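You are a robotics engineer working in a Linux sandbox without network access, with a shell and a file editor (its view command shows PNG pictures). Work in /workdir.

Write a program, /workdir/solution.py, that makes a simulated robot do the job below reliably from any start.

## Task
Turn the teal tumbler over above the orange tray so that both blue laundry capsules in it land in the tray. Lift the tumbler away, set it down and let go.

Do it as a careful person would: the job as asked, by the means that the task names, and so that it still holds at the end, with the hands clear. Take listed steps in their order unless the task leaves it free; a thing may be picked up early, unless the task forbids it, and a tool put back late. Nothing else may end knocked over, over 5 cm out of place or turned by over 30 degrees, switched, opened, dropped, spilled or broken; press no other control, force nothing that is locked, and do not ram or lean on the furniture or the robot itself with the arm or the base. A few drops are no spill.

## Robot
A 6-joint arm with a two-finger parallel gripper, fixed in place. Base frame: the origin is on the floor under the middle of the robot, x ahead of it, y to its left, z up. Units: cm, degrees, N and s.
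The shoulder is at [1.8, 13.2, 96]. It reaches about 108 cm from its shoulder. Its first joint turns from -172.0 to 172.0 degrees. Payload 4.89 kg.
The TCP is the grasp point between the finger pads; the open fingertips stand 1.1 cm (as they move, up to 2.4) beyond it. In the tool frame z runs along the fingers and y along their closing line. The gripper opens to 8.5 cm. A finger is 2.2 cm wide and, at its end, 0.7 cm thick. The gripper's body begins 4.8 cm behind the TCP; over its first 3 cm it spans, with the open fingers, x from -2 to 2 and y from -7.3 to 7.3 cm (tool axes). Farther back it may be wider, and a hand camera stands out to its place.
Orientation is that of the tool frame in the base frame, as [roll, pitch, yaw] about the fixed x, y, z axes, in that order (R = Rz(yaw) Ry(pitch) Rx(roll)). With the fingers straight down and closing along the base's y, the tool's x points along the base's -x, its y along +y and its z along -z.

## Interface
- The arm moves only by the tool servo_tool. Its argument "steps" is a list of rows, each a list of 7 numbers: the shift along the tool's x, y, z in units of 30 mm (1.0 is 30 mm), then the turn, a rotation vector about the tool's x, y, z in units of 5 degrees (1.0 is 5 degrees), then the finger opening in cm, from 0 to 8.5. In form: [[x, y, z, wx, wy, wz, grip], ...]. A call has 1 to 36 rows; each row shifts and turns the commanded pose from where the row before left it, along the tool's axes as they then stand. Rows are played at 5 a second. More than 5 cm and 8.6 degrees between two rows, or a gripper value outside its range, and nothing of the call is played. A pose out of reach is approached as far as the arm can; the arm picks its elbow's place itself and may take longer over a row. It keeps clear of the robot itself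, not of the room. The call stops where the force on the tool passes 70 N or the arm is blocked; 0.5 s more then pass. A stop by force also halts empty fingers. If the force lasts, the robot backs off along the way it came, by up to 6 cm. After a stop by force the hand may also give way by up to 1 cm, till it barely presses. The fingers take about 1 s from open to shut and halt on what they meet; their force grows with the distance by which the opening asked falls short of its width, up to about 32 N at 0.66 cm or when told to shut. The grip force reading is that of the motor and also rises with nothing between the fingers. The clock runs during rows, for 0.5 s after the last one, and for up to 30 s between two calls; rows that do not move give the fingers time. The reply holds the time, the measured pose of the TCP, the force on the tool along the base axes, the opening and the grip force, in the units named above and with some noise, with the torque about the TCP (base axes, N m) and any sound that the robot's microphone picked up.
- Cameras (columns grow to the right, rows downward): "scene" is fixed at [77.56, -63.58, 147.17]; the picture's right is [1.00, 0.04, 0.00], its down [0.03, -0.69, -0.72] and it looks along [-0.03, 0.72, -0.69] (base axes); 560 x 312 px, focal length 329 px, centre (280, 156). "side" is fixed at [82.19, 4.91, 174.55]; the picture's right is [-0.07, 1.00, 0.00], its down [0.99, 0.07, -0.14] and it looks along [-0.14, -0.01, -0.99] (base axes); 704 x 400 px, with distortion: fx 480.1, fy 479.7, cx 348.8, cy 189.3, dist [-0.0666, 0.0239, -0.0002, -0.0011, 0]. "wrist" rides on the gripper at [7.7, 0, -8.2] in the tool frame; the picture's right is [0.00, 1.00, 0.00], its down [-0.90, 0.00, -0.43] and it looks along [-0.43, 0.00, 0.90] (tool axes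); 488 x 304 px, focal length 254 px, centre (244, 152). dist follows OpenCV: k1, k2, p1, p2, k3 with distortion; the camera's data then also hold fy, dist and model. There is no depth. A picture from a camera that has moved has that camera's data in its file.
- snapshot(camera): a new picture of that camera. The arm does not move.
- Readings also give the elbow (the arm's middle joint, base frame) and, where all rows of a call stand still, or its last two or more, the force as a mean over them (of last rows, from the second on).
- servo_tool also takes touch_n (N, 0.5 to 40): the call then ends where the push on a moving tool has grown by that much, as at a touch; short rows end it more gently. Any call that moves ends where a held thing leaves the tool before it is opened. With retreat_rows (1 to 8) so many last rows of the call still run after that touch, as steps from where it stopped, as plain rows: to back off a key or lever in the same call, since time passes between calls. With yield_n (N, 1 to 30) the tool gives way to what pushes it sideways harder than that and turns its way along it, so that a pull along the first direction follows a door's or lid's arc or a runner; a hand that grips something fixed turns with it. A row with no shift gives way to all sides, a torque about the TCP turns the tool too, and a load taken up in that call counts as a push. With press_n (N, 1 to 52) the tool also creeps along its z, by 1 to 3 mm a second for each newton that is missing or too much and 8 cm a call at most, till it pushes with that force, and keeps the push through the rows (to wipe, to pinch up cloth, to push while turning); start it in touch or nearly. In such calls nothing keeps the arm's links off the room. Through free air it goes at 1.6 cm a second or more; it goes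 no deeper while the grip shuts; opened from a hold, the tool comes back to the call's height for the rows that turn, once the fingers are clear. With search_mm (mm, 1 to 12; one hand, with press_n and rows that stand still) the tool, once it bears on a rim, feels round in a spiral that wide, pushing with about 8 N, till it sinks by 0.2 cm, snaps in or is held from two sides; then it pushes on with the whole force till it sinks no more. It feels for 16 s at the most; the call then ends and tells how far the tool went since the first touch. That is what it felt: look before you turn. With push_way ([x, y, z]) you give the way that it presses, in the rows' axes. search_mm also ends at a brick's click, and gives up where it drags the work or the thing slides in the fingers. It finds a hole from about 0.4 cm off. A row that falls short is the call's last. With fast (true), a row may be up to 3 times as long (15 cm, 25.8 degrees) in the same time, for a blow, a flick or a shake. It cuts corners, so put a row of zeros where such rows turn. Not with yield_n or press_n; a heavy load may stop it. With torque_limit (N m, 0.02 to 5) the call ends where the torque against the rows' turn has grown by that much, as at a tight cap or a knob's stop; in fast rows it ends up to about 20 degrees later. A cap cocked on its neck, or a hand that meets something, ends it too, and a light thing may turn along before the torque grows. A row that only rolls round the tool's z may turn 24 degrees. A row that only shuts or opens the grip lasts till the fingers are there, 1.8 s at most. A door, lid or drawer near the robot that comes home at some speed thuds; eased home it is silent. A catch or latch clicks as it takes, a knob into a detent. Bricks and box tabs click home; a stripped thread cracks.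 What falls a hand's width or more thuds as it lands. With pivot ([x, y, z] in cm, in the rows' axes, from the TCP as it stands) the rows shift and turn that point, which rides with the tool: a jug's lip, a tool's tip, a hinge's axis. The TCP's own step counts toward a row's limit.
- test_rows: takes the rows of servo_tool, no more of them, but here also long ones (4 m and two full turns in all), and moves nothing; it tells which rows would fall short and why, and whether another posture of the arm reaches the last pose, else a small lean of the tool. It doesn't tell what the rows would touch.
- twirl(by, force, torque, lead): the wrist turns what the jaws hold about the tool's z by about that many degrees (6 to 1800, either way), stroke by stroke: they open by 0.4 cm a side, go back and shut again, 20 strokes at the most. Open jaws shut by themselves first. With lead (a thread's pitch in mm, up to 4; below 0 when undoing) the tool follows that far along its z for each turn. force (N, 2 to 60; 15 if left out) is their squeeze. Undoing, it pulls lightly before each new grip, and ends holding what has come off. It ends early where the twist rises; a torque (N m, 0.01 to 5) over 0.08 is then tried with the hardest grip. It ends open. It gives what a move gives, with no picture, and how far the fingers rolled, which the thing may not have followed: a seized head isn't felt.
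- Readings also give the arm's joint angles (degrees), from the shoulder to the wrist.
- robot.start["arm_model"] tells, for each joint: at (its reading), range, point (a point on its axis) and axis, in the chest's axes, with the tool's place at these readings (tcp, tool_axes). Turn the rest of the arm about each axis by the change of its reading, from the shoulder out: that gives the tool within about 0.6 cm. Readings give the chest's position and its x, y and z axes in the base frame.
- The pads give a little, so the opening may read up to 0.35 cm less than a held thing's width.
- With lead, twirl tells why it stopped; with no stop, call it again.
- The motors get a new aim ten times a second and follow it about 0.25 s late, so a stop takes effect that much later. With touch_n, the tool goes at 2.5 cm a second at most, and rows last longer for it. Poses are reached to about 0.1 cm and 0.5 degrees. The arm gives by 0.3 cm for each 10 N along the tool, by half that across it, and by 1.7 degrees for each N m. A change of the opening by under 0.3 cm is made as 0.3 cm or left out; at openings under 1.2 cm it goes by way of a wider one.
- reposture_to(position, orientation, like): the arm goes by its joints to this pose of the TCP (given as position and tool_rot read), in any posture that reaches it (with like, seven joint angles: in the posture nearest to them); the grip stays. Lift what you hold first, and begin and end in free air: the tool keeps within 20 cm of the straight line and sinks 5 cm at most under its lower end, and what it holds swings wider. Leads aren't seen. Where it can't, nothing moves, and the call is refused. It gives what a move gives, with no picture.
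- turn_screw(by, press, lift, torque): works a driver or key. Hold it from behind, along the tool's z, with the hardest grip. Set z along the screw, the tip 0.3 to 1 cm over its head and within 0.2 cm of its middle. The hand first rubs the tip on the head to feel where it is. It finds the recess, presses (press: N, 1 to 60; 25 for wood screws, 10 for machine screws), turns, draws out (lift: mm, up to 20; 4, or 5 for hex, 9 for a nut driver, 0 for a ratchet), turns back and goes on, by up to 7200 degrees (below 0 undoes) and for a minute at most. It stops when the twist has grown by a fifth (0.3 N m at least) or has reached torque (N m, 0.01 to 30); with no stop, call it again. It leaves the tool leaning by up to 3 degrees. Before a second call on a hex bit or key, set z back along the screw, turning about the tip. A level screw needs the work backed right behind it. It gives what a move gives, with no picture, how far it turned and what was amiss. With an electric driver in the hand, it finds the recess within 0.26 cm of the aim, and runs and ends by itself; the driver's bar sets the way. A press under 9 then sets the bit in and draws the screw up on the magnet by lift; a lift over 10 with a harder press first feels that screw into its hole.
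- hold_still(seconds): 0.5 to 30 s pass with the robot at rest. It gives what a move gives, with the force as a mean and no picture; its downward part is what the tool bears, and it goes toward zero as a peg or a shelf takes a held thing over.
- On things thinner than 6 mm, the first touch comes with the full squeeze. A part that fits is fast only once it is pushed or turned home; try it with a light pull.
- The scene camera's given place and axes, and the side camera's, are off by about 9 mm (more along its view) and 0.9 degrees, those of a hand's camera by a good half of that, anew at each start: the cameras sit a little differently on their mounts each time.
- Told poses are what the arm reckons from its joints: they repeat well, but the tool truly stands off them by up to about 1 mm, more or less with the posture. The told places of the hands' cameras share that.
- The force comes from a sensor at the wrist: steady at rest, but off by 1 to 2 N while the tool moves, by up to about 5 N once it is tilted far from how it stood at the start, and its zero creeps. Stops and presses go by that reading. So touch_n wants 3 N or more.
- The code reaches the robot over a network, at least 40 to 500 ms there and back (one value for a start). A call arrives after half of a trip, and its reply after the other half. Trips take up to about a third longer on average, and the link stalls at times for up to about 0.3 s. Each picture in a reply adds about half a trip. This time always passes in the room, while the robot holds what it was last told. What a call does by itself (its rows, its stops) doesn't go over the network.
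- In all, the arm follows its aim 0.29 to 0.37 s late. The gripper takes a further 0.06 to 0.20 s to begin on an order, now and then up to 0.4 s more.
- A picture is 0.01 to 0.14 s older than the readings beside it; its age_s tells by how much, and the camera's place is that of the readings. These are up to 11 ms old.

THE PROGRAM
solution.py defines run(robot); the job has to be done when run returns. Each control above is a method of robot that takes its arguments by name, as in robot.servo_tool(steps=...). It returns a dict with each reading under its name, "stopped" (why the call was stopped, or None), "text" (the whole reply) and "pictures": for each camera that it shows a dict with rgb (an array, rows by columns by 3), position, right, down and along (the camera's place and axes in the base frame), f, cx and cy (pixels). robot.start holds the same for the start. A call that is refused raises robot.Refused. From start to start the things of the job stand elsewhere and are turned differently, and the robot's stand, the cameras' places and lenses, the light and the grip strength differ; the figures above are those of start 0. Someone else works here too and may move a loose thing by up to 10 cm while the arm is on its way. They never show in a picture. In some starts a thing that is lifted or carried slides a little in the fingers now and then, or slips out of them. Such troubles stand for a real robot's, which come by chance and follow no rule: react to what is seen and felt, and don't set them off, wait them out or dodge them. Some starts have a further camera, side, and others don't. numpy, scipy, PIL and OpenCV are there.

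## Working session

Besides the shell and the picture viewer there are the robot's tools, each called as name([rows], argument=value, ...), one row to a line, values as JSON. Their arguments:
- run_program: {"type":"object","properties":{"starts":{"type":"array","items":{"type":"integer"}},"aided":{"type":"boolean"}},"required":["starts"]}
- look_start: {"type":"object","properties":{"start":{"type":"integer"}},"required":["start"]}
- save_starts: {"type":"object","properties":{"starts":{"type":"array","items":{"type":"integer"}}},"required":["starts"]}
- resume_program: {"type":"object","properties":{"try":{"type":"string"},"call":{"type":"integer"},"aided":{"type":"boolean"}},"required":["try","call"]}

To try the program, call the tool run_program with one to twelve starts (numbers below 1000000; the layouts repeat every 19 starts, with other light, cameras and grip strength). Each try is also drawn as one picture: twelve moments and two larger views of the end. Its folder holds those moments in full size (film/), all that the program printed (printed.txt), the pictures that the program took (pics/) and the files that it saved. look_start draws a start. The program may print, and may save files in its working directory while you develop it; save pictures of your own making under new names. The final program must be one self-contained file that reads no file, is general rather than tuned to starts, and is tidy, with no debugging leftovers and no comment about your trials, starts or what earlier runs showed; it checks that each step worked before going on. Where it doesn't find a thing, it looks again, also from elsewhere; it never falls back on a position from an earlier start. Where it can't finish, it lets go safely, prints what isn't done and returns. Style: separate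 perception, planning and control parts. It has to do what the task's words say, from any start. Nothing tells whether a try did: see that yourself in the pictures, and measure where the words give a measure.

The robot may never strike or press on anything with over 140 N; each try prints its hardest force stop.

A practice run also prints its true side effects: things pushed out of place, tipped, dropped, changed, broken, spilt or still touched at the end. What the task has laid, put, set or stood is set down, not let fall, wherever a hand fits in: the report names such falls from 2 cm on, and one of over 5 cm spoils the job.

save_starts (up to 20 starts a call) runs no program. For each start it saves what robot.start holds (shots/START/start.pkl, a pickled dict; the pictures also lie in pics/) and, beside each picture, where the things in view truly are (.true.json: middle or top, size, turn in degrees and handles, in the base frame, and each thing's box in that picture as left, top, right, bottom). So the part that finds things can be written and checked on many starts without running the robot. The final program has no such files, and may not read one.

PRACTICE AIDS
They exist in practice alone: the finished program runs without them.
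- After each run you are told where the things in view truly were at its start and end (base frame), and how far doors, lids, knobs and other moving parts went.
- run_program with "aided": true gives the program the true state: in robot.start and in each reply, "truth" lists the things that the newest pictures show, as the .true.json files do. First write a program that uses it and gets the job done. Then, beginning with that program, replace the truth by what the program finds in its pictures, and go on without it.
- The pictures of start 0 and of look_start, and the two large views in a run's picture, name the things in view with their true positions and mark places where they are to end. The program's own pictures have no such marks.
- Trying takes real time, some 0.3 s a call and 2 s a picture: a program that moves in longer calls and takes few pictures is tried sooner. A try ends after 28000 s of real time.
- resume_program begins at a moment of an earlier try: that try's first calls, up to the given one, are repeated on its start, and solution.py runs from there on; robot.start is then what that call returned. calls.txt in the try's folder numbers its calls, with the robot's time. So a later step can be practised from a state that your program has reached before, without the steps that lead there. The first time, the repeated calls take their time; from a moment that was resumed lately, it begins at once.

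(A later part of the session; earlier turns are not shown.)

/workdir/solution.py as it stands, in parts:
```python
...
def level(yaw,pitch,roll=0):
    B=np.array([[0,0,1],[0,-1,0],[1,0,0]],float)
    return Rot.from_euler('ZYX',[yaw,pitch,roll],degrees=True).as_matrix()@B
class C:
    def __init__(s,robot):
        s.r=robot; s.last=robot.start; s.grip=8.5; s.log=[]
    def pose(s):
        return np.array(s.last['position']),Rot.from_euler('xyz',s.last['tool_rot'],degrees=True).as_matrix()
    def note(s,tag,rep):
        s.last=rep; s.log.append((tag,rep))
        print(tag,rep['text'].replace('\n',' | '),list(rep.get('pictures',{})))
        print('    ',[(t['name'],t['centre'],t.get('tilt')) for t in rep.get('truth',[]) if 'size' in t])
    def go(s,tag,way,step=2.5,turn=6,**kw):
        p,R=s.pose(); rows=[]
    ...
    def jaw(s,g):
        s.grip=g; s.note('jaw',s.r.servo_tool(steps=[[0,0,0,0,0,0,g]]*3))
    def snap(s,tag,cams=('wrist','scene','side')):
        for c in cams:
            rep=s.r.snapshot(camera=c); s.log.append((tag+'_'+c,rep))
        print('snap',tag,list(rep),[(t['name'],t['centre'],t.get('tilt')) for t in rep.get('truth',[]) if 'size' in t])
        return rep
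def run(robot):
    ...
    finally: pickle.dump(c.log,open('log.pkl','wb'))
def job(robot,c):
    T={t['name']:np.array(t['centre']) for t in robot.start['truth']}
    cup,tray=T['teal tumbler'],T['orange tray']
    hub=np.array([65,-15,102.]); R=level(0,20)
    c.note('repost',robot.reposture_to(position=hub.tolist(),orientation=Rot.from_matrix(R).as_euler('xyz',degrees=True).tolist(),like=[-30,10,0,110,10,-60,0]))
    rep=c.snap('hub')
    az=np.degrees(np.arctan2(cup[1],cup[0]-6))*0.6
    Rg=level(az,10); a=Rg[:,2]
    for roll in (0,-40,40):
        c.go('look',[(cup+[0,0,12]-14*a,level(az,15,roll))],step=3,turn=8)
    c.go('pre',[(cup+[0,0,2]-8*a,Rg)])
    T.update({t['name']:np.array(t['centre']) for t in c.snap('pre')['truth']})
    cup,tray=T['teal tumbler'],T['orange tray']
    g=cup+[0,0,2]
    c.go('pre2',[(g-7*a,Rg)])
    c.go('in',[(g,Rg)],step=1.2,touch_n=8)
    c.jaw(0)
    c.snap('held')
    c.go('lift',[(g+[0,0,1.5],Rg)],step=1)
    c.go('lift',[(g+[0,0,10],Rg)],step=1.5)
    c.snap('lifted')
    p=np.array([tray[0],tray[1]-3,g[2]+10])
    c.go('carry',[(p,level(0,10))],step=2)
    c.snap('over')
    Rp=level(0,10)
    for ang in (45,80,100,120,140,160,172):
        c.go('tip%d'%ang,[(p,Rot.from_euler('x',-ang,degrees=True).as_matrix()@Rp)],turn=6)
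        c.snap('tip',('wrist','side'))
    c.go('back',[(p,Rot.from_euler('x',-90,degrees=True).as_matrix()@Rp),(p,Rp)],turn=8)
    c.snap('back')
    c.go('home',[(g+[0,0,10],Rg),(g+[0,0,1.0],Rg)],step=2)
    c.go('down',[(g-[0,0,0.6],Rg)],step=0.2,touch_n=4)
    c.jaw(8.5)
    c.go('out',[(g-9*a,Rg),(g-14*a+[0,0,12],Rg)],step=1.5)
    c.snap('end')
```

```bash
cd /workdir; ls runs/002_start0 runs/002_start0/*/ | head -80; cat runs/002_start0/calls.txt | head -20; sed -e 's/| chest position.*1.0\]\]//' runs/002_start0/printed.txt | cut -c1-420
```

```text
runs/002_start0:
calls.txt
film
film.png
log.pkl
pics
printed.txt
solution.py

runs/002_start0/film/:
00_0s.png
01_4s.png
02_13s.png
03_19s.png
04_19s.png
05_26s.png
06_32s.png
07_44s.png
08_44s.png
09_51s.png
10_57s.png
11_57s.png

runs/002_start0/pics/:
000_scene.json
000_scene.png
000_side.json
000_side.png
000_wrist.json
000_wrist.png
002_wrist.json
002_wrist.png
003_scene.json
003_scene.png
004_side.json
004_side.png
010_wrist.json
010_wrist.png
011_scene.json
011_scene.png
012_side.json
012_side.png
017_wrist.json
017_wrist.png
018_scene.json
018_scene.png
019_side.json
019_side.png
022_wrist.json
022_wrist.png
023_scene.json
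023_scene.png
024_side.json
024_side.png
026_wrist.json
026_wrist.png
027_scene.json
027_scene.png
028_side.json
028_side.png
030_wrist.json
030_wrist.png
031_side.json
031_side.png
033_wrist.json
033_wrist.png
034_side.json
034_side.png
037_wrist.json
037_wrist.png
038_side.json
038_side.png
040_wrist.json
040_wrist.png
041_side.json
041_side.png
043_wrist.json
043_wrist.png
044_side.json
044_side.png
1 3.6 s reposture_to
2 3.7 s snapshot
3 3.8 s snapshot
4 3.9 s snapshot
5 6.2 s servo_tool
6 7.8 s servo_tool
7 10.7 s servo_tool
8 12.8 s servo_tool
9 12.8 s snapshot
10 12.9 s snapshot
11 13.1 s snapshot
12 14.0 s servo_tool
13 17.4 s servo_tool
14 19.3 s servo_tool
15 19.4 s snapshot
16 19.5 s snapshot
17 19.6 s snapshot
18 20.7 s servo_tool
19 22.6 s servo_tool
20 22.7 s snapshot
repost time: 3.6 | position: [65.03, -15.02, 101.98] | tool_rot: [-179.2, -69.9, -0.8] | contact_force: [0.4, -0.4, 0.7] | wrist_torque: [0.09, 0.22, 0.02] | finger_gap: 8.52 | gripper_force: 0.1 | joint angles: [-42.5, 9.4, 0.0, 109.1, 2.1, -50.5, -17.2] | elbow: [11.59, -4.21, 137.9]  []
     [('teal tumbler', [89.3, -23.1, 70.1], 0), ('orange tray', [88.9, 0.3, 68.0], 0), ('laundry capsule', [89.3, -23.1, 68.5], 0)]
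snap hub ['stopped', 'text', 'taken', 'truth', 'pictures'] [('teal tumbler', [89.3, -23.1, 70.1], 0), ('orange tray', [88.9, 0.3, 68.0], 0), ('laundry capsule', [89.3, -23.1, 68.5], 0)]
look time: 6.2 | position: [75.72, -20.93, 84.63] | tool_rot: [179.5, -75.1, -8.6] | contact_force: [0.2, -1.2, 1.2] | wrist_torque: [0.15, 0.29, 0.13] | finger_gap: 8.52 | gripper_force: 0.0 | joint angles: [-35.9, 36.4, 0.0, 103.1, 32.8, -64.2, -7.6] | elbow: [26.79, -14.2, 130.21] | joints allow a turn about the tool's z of: [180.0, -160.0]  []
     [('teal tumbler', [89.3, -23.1, 70.1], 0), ('orange tray', [88.9, 0.3, 68.0], 0), ('laundry capsule', [89.3, -23.1, 68.5], 0)]
look time: 7.8 | position: [75.69, -20.78, 84.5] | tool_rot: [112.5, -47.4, 63.7] | contact_force: [-0.4, -0.9, 0.7] | wrist_torque: [0.12, 0.17, 0.09] | finger_gap: 8.52 | gripper_force: 0.0 | joint angles: [-35.7, 36.4, 0.0, 103.1, 32.9, -64.6, -47.6] | elbow: [26.91, -14.2, 130.2] | joints allow a turn about the tool's z of: [220.0, -120.0]  []
     [('teal tumbler', [89.3, -23.1, 70.1], 0), ('orange tray', [88.9, 0.3, 68.0], 0), ('laundry capsule', [89.3, -23.1, 68.5], 0)]
look time: 10.7 | position: [75.73, -20.91, 84.53] | tool_rot: [-112.5, -47.5, -82.4] | contact_force: [0.2, -1.0, 0.9] | wrist_torque: [0.12, 0.22, 0.09] | finger_gap: 8.52 | gripper_force: 0.0 | joint angles: [-35.8, 36.5, 0.0, 103.1, 32.9, -64.6, 33.0] | elbow: [26.91, -14.2, 130.2] | joints allow a turn about the tool's z of: [140.0, -200.0]  []
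     [('teal tumbler', [89.3, -23.1, 70.1], 0), ('orange tray', [88.9, 0.3, 68.0], 0), ('laundry capsule', [89.3, -23.1, 68.5], 0)]
pre time: 12.8 | position: [81.51, -21.94, 73.47] | tool_rot: [179.4, -80.2, -9.0] | contact_force: [0.0, -0.8, 0.6] | wrist_torque: [0.11, 0.19, 0.1] | finger_gap: 8.52 | gripper_force: 0.2 | joint angles: [-33.2, 54.4, 0.0, 93.8, 47.5, -66.8, -4.4] | elbow: [35.31, -18.3, 120.68] | joints allow a turn about the tool's z of: [180.0, -170.0]  []
     [('teal tumbler', [89.3, -23.1, 70.1], 0), ('orange tray', [88.9, 0.3, 68.0], 0), ('laundry capsule', [89.3, -23.1, 68.5], 0), ('chrome hand spray', [80.1, 8.8, 45.1], 1)]
snap pre ['stopped', 'text', 'taken', 'truth', 'pictures'] [('teal tumbler', [89.3, -23.1, 70.1], 0), ('orange tray', [88.9, 0.3, 68.0], 0), ('laundry capsule', [89.3, -23.1, 68.5], 0)]
pre2 time: 14.0 | position: [82.49, -21.89, 73.36] | tool_rot: [-179.9, -80.1, -9.2] | contact_force: [-0.2, -1.3, 1.1] | wrist_torque: [0.13, 0.24, 0.16] | finger_gap: 8.52 | gripper_force: 0.0 | joint angles: [-32.8, 55.2, 0.0, 91.9, 46.3, -66.7, -4.3] | elbow: [35.69, -18.32, 120.3] | joints allow a turn about the tool's z of: [180.0, -170.0]  []
     [('teal tumbler', [89.3, -23.1, 70.1], 0), ('orange tray', [88.9, 0.3, 68.0], 0), ('laundry capsule', [89.3, -23.1, 68.5], 0)]
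in time: 17.4 | position: [89.23, -23.09, 72.05] | tool_rot: [179.6, -79.6, -8.8] | contact_force: [0.0, -0.6, 1.3] | wrist_torque: [0.11, 0.27, 0.06] | finger_gap: 8.52 | gripper_force: 0.1 | joint angles: [-30.2, 62.2, 0.0, 76.9, 38.0, -69.3, -4.0] | elbow: [38.8, -18.29, 115.8] | joints allow a turn about the tool's z of: [170.0, -170.0]  []
     [('teal tumbler', [89.3, -23.1, 70.1], 0), ('orange tray', [88.9, 0.3, 68.0], 0), ('laundry capsule', [89.3, -23.1, 68.5], 0)]
jaw time: 19.3 | position: [89.22, -23.13, 72.06] | tool_rot: [179.4, -79.6, -8.5] | contact_force: [0.2, -1.3, 1.1] | mean force: [0.06, -1.16, 1.08] | wrist_torque: [0.12, 0.25, 0.12] | finger_gap: 6.96 | gripper_force: 32.4 | joint angles: [-30.3, 62.2, 0.0, 76.9, 38.0, -69.2, -4.1] | elbow: [38.8, -18.29, 115.8] | joints allow a turn about the tool's z of: [170.0, -170.0]  []
     [('teal tumbler', [89.3, -23.1, 70.1], 0), ('orange tray', [88.9, 0.3, 68.0], 0), ('laundry capsule', [89.3, -23.1, 68.5], 0)]
snap held ['stopped', 'text', 'taken', 'truth', 'pictures'] [('teal tumbler', [89.3, -23.1, 70.1], 0), ('orange tray', [88.9, 0.3, 68.0], 0), ('laundry capsule', [89.3, -23.1, 68.5], 0)]
lift time: 20.7 | position: [89.32, -23.12, 73.57] | tool_rot: [-180.0, -80.1, -9.6] | contact_force: [0.0, -1.3, 0.2] | wrist_torque: [0.12, 0.24, 0.14] | finger_gap: 6.96 | gripper_force: 32.1 | joint angles: [-30.0, 60.7, 0.0, 77.5, 37.6, -69.9, -3.7] | elbow: [38.4, -17.89, 116.81] | joints allow a turn about the tool's z of: [170.0, -170.0]  []
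     [('teal tumbler', [89.4, -23.1, 71.6], 0), ('orange tray', [88.9, 0.3, 68.0], 0), ('laundry capsule', [89.5, -23.1, 70.0], 0)]
lift time: 22.6 | position: [89.22, -23.1, 82.08] | tool_rot: [-180.0, -80.1, -9.2] | contact_force: [0.2, -1.4, 0.2] | wrist_torque: [0.14, 0.24, 0.15] | finger_gap: 6.96 | gripper_force: 31.7 | joint angles: [-30.3, 52.4, 0.0, 78.8, 30.6, -69.2, -3.8] | elbow: [35.37, -16.39, 121.9] | joints allow a turn about the tool's z of: [170.0, -170.0]  []
     [('teal tumbler', [89.4, -23.1, 80.1], 0), ('orange tray', [88.9, 0.3, 68.0], 0), ('laundry capsule', [89.4, -23.1, 78.5], 0)]
snap lifted ['stopped', 'text', 'taken', 'truth', 'pictures'] [('teal tumbler', [89.4, -23.1, 80.1], 0), ('orange tray', [88.9, 0.3, 68.0], 0), ('laundry capsule', [89.4, -23.1, 78.5], 0)]
carry time: 25.8 | position: [89.0, -2.7, 82.17] | tool_rot: [179.7, -80.1, 0.3] | contact_force: [0.2, -1.2, 0.0] | wrist_torque: [0.12, 0.23, 0.14] | finger_gap: 6.96 | gripper_force: 31.5 | joint angles: [-15.7, 48.7, 0.0, 86.7, 35.0, -74.6, -2.8] | elbow: [36.9, -7.9, 124.1] | joints allow a turn about the tool's z of: [170.0, -170.0]  []
     [('teal tumbler', [89.1, -2.7, 80.2], 0), ('orange tray', [88.9, 0.3, 68.0], 0), ('laundry capsule', [89.1, -2.7, 78.6], 0)]
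snap over ['stopped', 'text', 'taken', 'truth', 'pictures'] [('teal tumbler', [89.1, -2.7, 80.2], 0), ('orange tray', [88.9, 0.3, 68.0], 0), ('laundry capsule', [89.1, -2.7, 78.6], 0)]
tip45 time: 28.4 | position: [88.92, -2.76, 82.08] | tool_rot: [100.2, -44.6, 75.6] | contact_force: [0.2, -1.1, 0.2] | wrist_torque: [0.12, 0.25, 0.12] | finger_gap: 6.96 | gripper_force: 31.5 | joint angles: [-12.9, 49.2, 0.0, 87.9, 39.8, -84.4, -45.7] | elbow: [37.5, -6.51, 123.8] | joints allow a turn about the tool's z of: [220.0, -130.0]  []
     [('teal tumbler', [89.0, -4.1, 80.7], 44), ('orange tray', [88.9, 0.3, 68.0], 0), ('laundry capsule', [89.0, -4.7, 79.0], 44)]
snap tip ['stopped', 'text', 'taken', 'truth', 'pictures'] [('teal tumbler', [89.0, -4.1, 80.7], 44), ('orange tray', [88.9, 0.3, 68.0], 0), ('laundry capsule', [89.0, -4.7, 79.0], 44)]
tip80 time: 30.4 | position: [88.82, -2.77, 82.15] | tool_rot: [91.5, -9.8, 79.8] | contact_force: [0.2, -1.4, 0.4] | wrist_torque: [0.13, 0.29, 0.17] | finger_gap: 6.96 | gripper_force: 31.9 | joint angles: [-11.7, 50.5, 0.0, 90.0, 49.0, -88.2, -80.3] | elbow: [38.31, -6.01, 123.01] | joints allow a turn about the tool's z of: [250.0, -90.0]  []
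     [('teal tumbler', [88.9, -4.6, 81.8], 80), ('orange tray', [88.9, 0.3, 68.0], 0), ('laundry capsule', [88.9, -6.1, 80.7], 80)]
snap tip ['stopped', 'text', 'taken', 'truth', 'pictures'] [('teal tumbler', [88.9, -4.6, 81.8], 80), ('orange tray', [88.9, 0.3, 68.0], 0), ('laundry capsule', [88.9, -6.1, 80.7], 80)]
tip100 time: 32.1 | position: [88.95, -2.63, 82.07] | tool_rot: [88.4, 10.2, 80.2] | contact_force: [0.0, -1.6, 0.5] | wrist_torque: [0.11, 0.23, 0.2] | finger_gap: 6.96 | gripper_force: 31.8 | joint angles: [-11.8, 51.6, 0.0, 90.7, 53.9, -87.8, -100.2] | elbow: [38.81, -6.12, 122.39] | joints allow a turn about the tool's z of: [270.0, -70.0]  []
     [('teal tumbler', [89.1, -4.5, 82.3], 100), ('orange tray', [88.9, 0.3, 68.0], 0), ('laundry capsule', [91.0, 1.6, 69.4], 123)]
snap tip ['stopped', 'text', 'taken', 'truth', 'pictures'] [('teal tumbler', [89.1, -4.5, 82.3], 100), ('orange tray', [88.9, 0.3, 68.0], 0), ('laundry capsule', [93.5, 6.8, 69.0], 146)]
tip120 time: 33.8 | position: [88.91, -2.7, 82.13] | tool_rot: [84.3, 29.3, 78.5] | contact_force: [0.2, -1.6, 0.7] | wrist_torque: [0.09, 0.27, 0.2] | finger_gap: 6.96 | gripper_force: 31.4 | joint angles: [-12.2, 52.6, 0.0, 91.7, 59.3, -86.5, -119.1] | elbow: [39.21, -6.5, 121.79] | joints allow a turn about the tool's z of: [290.0, -50.0]  []
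     [('teal tumbler', [89.0, -4.4, 83.0], 120), ('orange tray', [89.1, 0.2, 68.0], 0), ('laundry capsule', [92.7, 9.8, 66.5], 180)]
snap tip ['stopped', 'text', 'taken', 'truth', 'pictures'] [('teal tumbler', [89.0, -4.3, 83.0], 120), ('orange tray', [89.1, 0.2, 68.0], 0), ('laundry capsule', [92.7, 9.8, 66.5], 180)]
tip140 time: 35.5 | position: [88.88, -2.73, 82.1] | tool_rot: [78.7, 49.0, 74.8] | contact_force: [0.2, -1.5, 0.9] | wrist_torque: [0.08, 0.28, 0.18] | finger_gap: 6.96 | gripper_force: 31.6 | joint angles: [-13.1, 53.5, 0.0, 92.3, 63.2, -83.6, -138.7] | elbow: [39.4, -7.11, 121.3] | joints allow a turn about the tool's z of: [310.0, -30.0]  []
     [('teal tumbler', [89.0, -4.0, 83.5], 140), ('orange tray', [89.1, 0.2, 68.0], 0), ('laundry capsule', [92.7, 9.8, 66.5], 180)]
snap tip ['stopped', 'text', 'taken', 'truth', 'pictures'] [('teal tumbler', [89.0, -4.0, 83.5], 140), ('orange tray', [89.1, 0.2, 68.0], 0), ('laundry capsule', [92.7, 9.8, 66.5], 180)]
tip160 time: 37.2 | position: [88.86, -2.66, 82.06] | tool_rot: [64.0, 67.5, 62.3] | contact_force: [0.1, -1.7, 0.3] | wrist_torque: [0.06, 0.22, 0.22] | finger_gap: 6.96 | gripper_force: 31.7 | joint angles: [-14.3, 54.3, 0.0, 92.8, 66.9, -79.3, -157.8] | elbow: [39.59, -7.89, 120.79] | joints allow a turn about the tool's z of: [330.0, -10.0]  []
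     [('teal tumbler', [89.0, -3.3, 83.8], 160), ('orange tray', [89.1, 0.2, 68.0], 0), ('laundry capsule', [92.7, 9.8, 66.5], 180)]
snap tip ['stopped', 'text', 'taken', 'truth', 'pictures'] [('teal tumbler', [89.0, -3.3, 83.8], 160), ('orange tray', [89.1, 0.2, 68.0], 0), ('laundry capsule', [92.7, 9.8, 66.5], 180)]
tip172 time: 38.7 | position: [88.98, -2.73, 82.17] | tool_rot: [38.5, 77.3, 37.8] | contact_force: [0.6, -1.6, 0.8] | wrist_torque: [0.04, 0.28, 0.19] | finger_gap: 6.96 | gripper_force: 32.0 | joint angles: [-15.2, 54.4, 0.0, 92.7, 67.2, -76.4, -169.6] | elbow: [39.5, -8.4, 120.7] | joints allow a turn about the tool's z of: [340.0, 0.0]  []
     [('teal tumbler', [89.1, -3.0, 84.0], 172), ('orange tray', [89.1, 0.2, 68.0], 0), ('laundry capsule', [92.7, 9.8, 66.5], 180)]
snap tip ['stopped', 'text', 'taken', 'truth', 'pictures'] [('teal tumbler', [89.1, -3.0, 84.0], 172), ('orange tray', [89.1, 0.2, 68.0], 0), ('laundry capsule', [92.7, 9.8, 66.5], 180)]
back time: 44.2 | position: [88.81, -2.72, 82.06] | tool_rot: [-179.8, -79.9, 0.0] | contact_force: [-0.1, -1.0, 0.7] | wrist_torque: [0.09, 0.27, 0.1] | finger_gap: 6.96 | gripper_force: 31.5 | joint angles: [-15.8, 48.6, 0.0, 87.0, 35.1, -74.2, -2.8] | elbow: [36.91, -8.01, 124.11] | joints allow a turn about the tool's z of: [170.0, -170.0]  []
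     [('teal tumbler', [88.9, -2.7, 80.1], 0), ('orange tray', [89.1, 0.2, 68.0], 0), ('laundry capsule', [92.7, 9.8, 66.5], 180)]
snap back ['stopped', 'text', 'taken', 'truth', 'pictures'] [('teal tumbler', [88.9, -2.7, 80.1], 0), ('orange tray', [89.1, 0.2, 68.0], 0), ('laundry capsule', [92.7, 9.8, 66.5], 180), ('laundry capsule', [89.0, -6.5, 66.5], 180)]
home time: 48.4 | position: [89.18, -23.09, 73.09] | tool_rot: [-179.4, -79.9, -10.1] | contact_force: [0.0, -0.8, 0.7] | wrist_torque: [0.12, 0.25, 0.09] | finger_gap: 6.96 | gripper_force: 31.6 | joint angles: [-30.1, 61.0, 0.0, 77.6, 37.8, -69.7, -3.7] | elbow: [38.5, -18.09, 116.58] | joints allow a turn about the tool's z of: [170.0, -170.0]  []
     [('teal tumbler', [89.3, -23.1, 71.2], 0), ('orange tray', [89.1, 0.2, 68.0], 0), ('laundry capsule', [92.7, 9.8, 66.5], 180), ('laundry capsule', [89.0, -6.5, 66.5], 180)]
down time: 50.6 | position: [89.33, -23.09, 72.04] | tool_rot: [-179.7, -79.9, -9.9] | contact_force: [0.2, -1.0, 1.5] | wrist_torque: [0.11, 0.26, 0.12] | finger_gap: 6.96 | gripper_force: 31.2 | joint angles: [-30.1, 62.3, 0.0, 76.9, 38.4, -69.8, -3.7] | elbow: [38.91, -18.17, 115.8] | joints allow a turn about the tool's z of: [170.0, -170.0]  | stopped in row 8: the force on the tool changed by as much as was ask
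     [('teal tumbler', [89.4, -23.1, 70.1], 0), ('orange tray', [89.1, 0.2, 68.0], 0), ('laundry capsule', [92.7, 9.8, 66.5], 180), ('laundry capsule', [89.0, -6.5, 66.5], 180)]
jaw time: 52.3 | position: [89.33, -23.09, 72.04] | tool_rot: [-179.6, -79.9, -9.9] | contact_force: [0.4, -1.2, 1.2] | mean force: [0.3, -1.12, 1.29] | wrist_torque: [0.12, 0.26, 0.13] | finger_gap: 8.52 | gripper_force: 0.1 | joint angles: [-30.1, 62.3, 0.0, 76.9, 38.4, -69.8, -3.7] | elbow: [38.91, -18.17, 115.8] | joints allow a turn about the tool's z of: [170.0, -170.0]  []
     [('teal tumbler', [89.4, -23.1, 70.1], 0), ('orange tray', [89.1, 0.2, 68.0], 0), ('laundry capsule', [92.7, 9.8, 66.5], 180), ('laundry capsule', [89.0, -6.5, 66.5], 180)]
out time: 56.4 | position: [75.6, -20.82, 86.5] | tool_rot: [177.3, -79.9, -6.5] | contact_force: [-0.1, -1.0, 0.6] | wrist_torque: [0.11, 0.18, 0.11] | finger_gap: 8.52 | gripper_force: 0.0 | joint angles: [-36.1, 35.0, 0.0, 105.7, 39.4, -63.6, -5.5] | elbow: [26.09, -13.79, 130.8] | joints allow a turn about the tool's z of: [180.0, -170.0]  []
     [('teal tumbler', [89.4, -23.1, 70.1], 0), ('orange tray', [89.1, 0.2, 68.0], 0), ('laundry capsule', [92.7, 9.8, 66.5], 180), ('laundry capsule', [89.0, -6.5, 66.5], 180)]
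snap end ['stopped', 'text', 'taken', 'truth', 'pictures'] [('teal tumbler', [89.4, -23.1, 70.1], 0), ('orange tray', [89.1, 0.2, 68.0], 0), ('laundry capsule', [92.7, 9.8, 66.5], 180), ('laundry capsule', [89.0, -6.5, 66.5], 180)]
```

View /workdir/runs/002_start0/film.png

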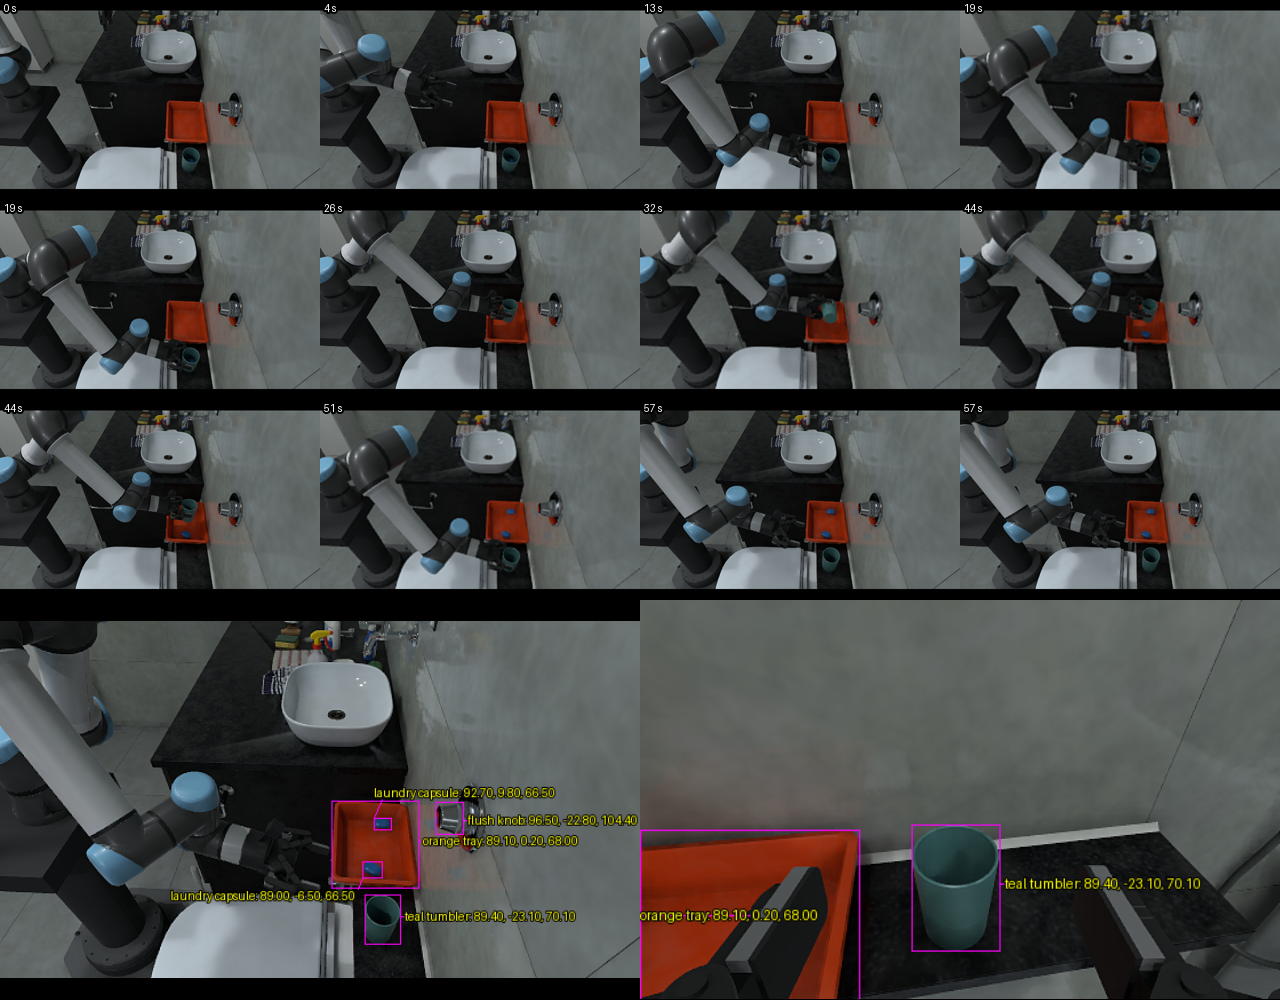

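```bash
cd /workdir; cat > mk.py <<'E'
import sys,glob,cv2,numpy as np,os
def mont(files,out,cols=4,w=488,h=304,gamma=0.75):
    ims=[]
    for f in files:
        im=cv2.imread(f) if isinstance(f,str) else f
        im=(255*(cv2.resize(im,(w,h))/255.)**gamma).astype(np.uint8)
        if isinstance(f,str): cv2.putText(im,os.path.basename(f)[:-4],(5,18),0,0.55,(0,255,255),1)
        ims.append(im)
    while len(ims)%cols: ims.append(ims[0]*0)
    cv2.imwrite(out,np.vstack([np.hstack(ims[i:i+cols]) for i in range(0,len(ims),cols)]))
if __name__=='__main__':
    mont(sorted(glob.glob(sys.argv[1])),'z.png',int(sys.argv[2]) if len(sys.argv)>2 else 4)
E
python3 mk.py 'runs/002_start0/pics/*wrist.png'; ls runs/002_start0/pics | wc -l
```

```text
76
```

View /workdir/z.png

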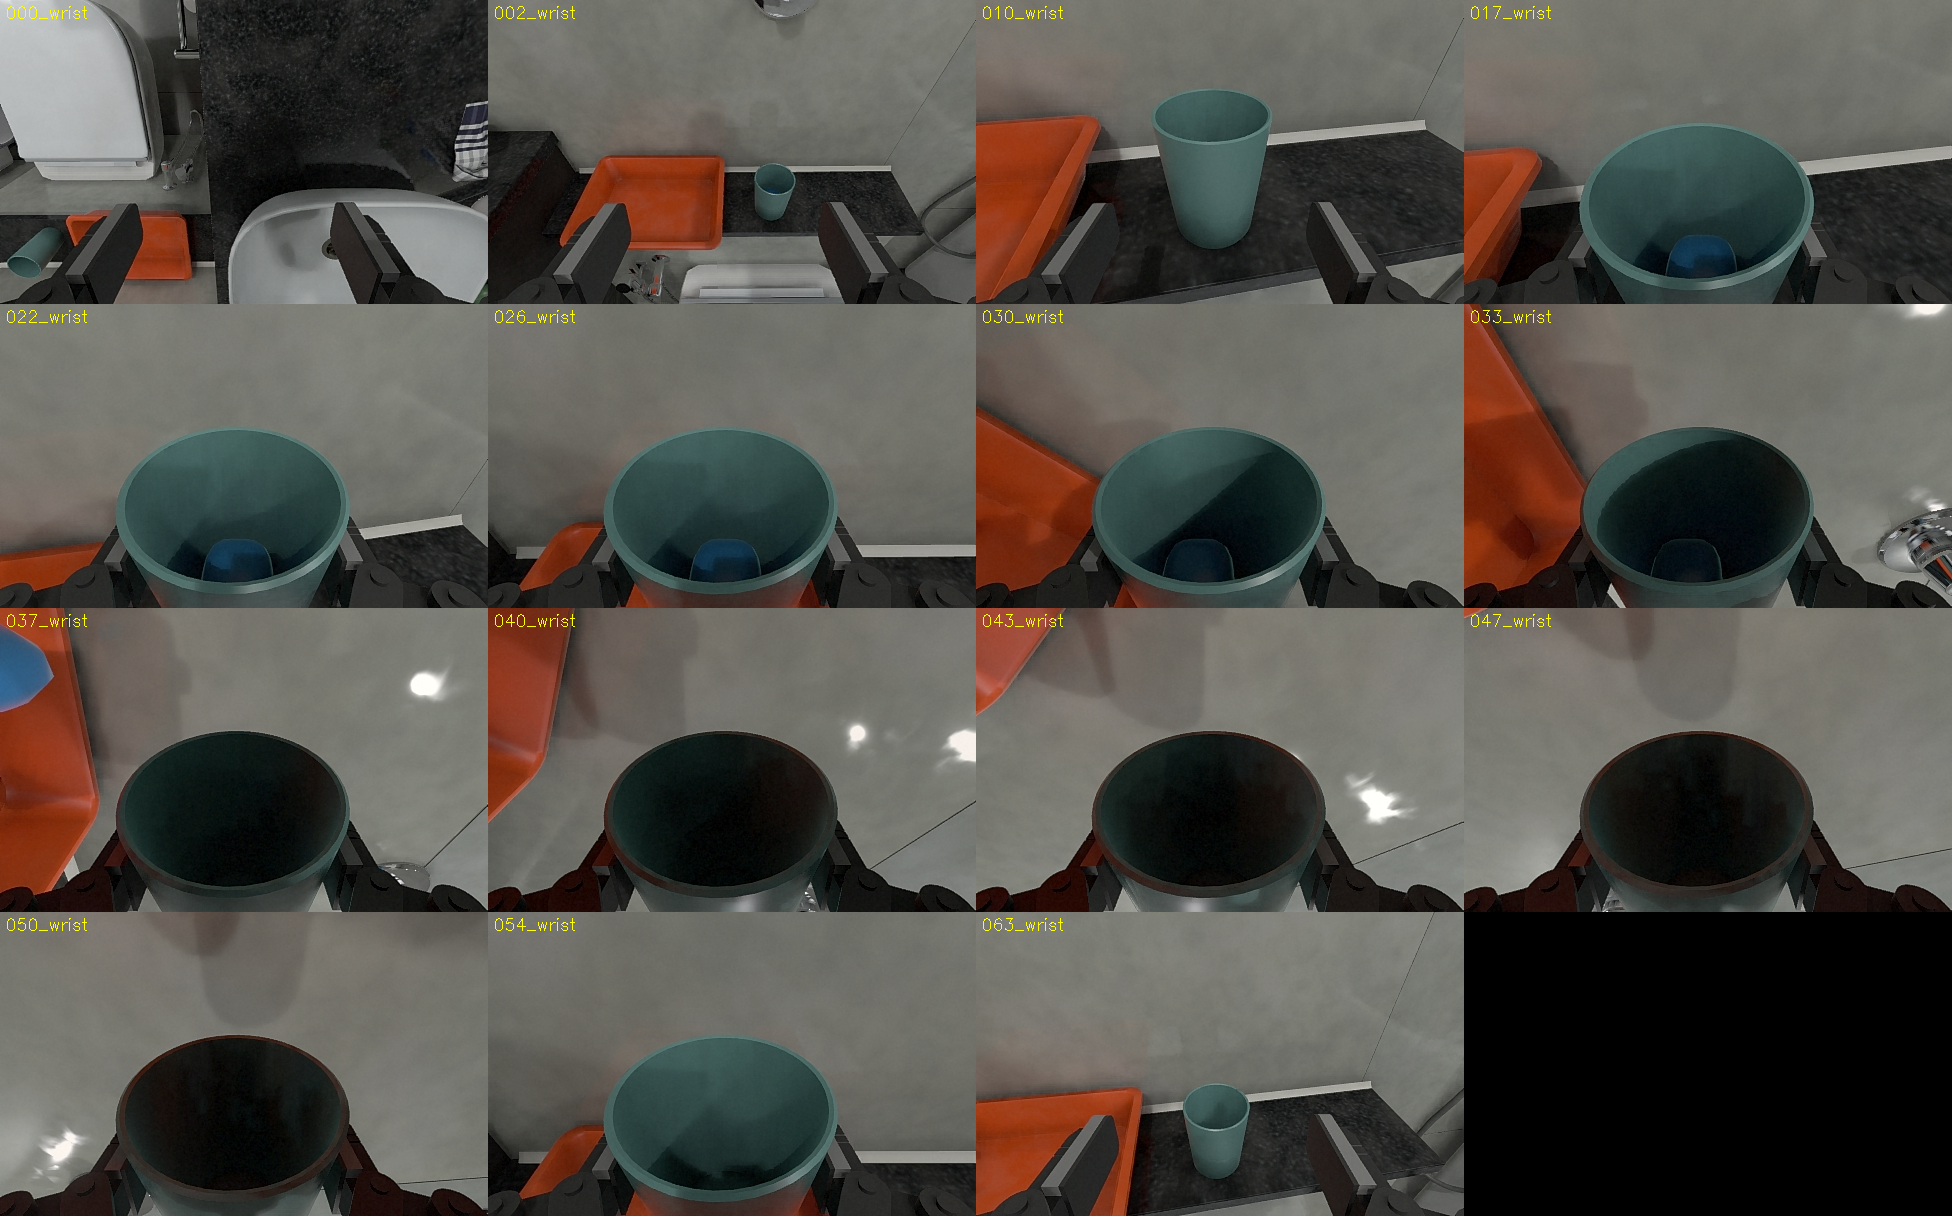

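```bash
cd /workdir; python3 - <<'E'
s=open('solution.py').read()
head=s[:s.index('def job')]
head=head.replace("""print(tag,rep['text'].replace('\\n',' | '),list(rep.get('pictures',{})))
        print('    ',[(t['name'],t['centre'],t.get('tilt')) for t in rep.get('truth',[]) if 'size' in t])""",
"""print(tag,rep['time'],rep['position'],rep['contact_force'],rep['finger_gap'],rep['gripper_force'],rep['joint angles'],rep['stopped'],[l for l in rep['text'].split('\\n') if l.split(':')[0] not in rep],
          [(t['name'][-7:],t['centre'],t.get('tilt')) for t in rep.get('truth',[]) if t['name'][-4:] in('bler','tray','sule')])
        s.T.update({t['name']:np.array(t['centre']) for t in rep['truth']})""")
head=head.replace("s.log=[]","s.log=[('start',robot.start)]; s.T={t['name']:np.array(t['centre']) for t in robot.start['truth']}")
head=head.replace("cams=('wrist','scene','side')","cams=('wrist',)")
head=head.replace("        print('snap',tag,list(rep),[(t['name'],t['centre'],t.get('tilt')) for t in rep.get('truth',[]) if 'size' in t])\n","            s.T.update({t['name']:np.array(t['centre']) for t in rep['truth']})\n")
job='''
def job(robot,c):
    T=c.T
    cup,tray=T['teal tumbler'],T['orange tray']
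    mid=(cup+tray)/2
    hub=np.array([mid[0]-27,mid[1],102.]); R=level(0,28)
    c.note('repost',robot.reposture_to(position=hub.tolist(),orientation=Rot.from_matrix(R).as_euler('xyz',degrees=True).tolist(),like=[-30,10,0,110,10,-60,0]))
    c.snap('hub')
    cup=T['teal tumbler']
    az=np.clip(np.degrees(np.arctan2(cup[1],cup[0]-6))+15,-25,0)*1.4
    Rg=level(az,10); a=Rg[:,2]
    for roll in (-40,40,0):
        c.go('look',[(cup+[0,0,12]-13*a,level(az,20,roll))],step=3,turn=8)
        c.snap('look')
    for k in range(3):
        cup=T['teal tumbler']
        c.go('pre',[(cup+[0,0,2]-8*a,Rg)])
        c.snap('pre')
        if np.linalg.norm(cup-T['teal tumbler'])<0.2: break
    g=cup+[0,0,2]
    c.go('in',[(g,Rg)],step=1.2,touch_n=8)
    c.snap('around')
    c.jaw(0)
    c.snap('held')
    def lost():
        if c.last['finger_gap']>5 and not c.last['stopped']: return False
        c.snap('lost',('wrist','scene')); c.jaw(8.5)
        p,R=c.pose(); c.go('away',[(p-8*R[:,2],R),(hub,level(0,28))]); c.snap('lost2',('wrist','scene')); return True
    c.go('lift',[(g+[0,0,8],Rg)],step=1.5)
    if lost(): return
    c.snap('lifted',('wrist','scene'))
    tray=T['orange tray']
    p=np.array([tray[0],tray[1]-3,g[2]+8])
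    Rp=level(0,10)
    c.go('carry',[(p,Rp)],step=2)
    if lost(): return
    c.snap('over',('wrist','scene'))
    def tip(ang,pitch,z): return (np.array([p[0],p[1],z]),Rot.from_euler('xy',[-ang,pitch],degrees=True).as_matrix()@Rp)
    c.go('tip',[tip(40,12,80),tip(80,28,77.5),tip(90,30,76)],turn=6)
    if lost(): return
    c.go('tip2',[tip(125,30,76)],turn=3)
    if lost(): return
    c.snap('tipped',('scene',))
    c.go('tip3',[tip(150,20,80),tip(170,3,83)],turn=6)
    if lost(): return
    c.go('back',[tip(170,3,85),tip(90,0,84),tip(0,0,p[2])],turn=8)
    if lost(): return
    c.snap('back')
    c.go('home',[(g+[0,0,8],Rg),(g+[0,0,2.0],Rg)],step=2)
    if lost(): return
    c.go('down',[(g-[0,0,0.6],Rg)],step=0.2,touch_n=4)
    c.jaw(8.5)
    c.go('out',[(g-9*a,Rg),(g-14*a+[0,0,12],Rg),(hub,level(0,28))],step=2.5)
    c.snap('end')
'''
open('solution.py','w').write(head+job)
E
```

```text
(no output)
```

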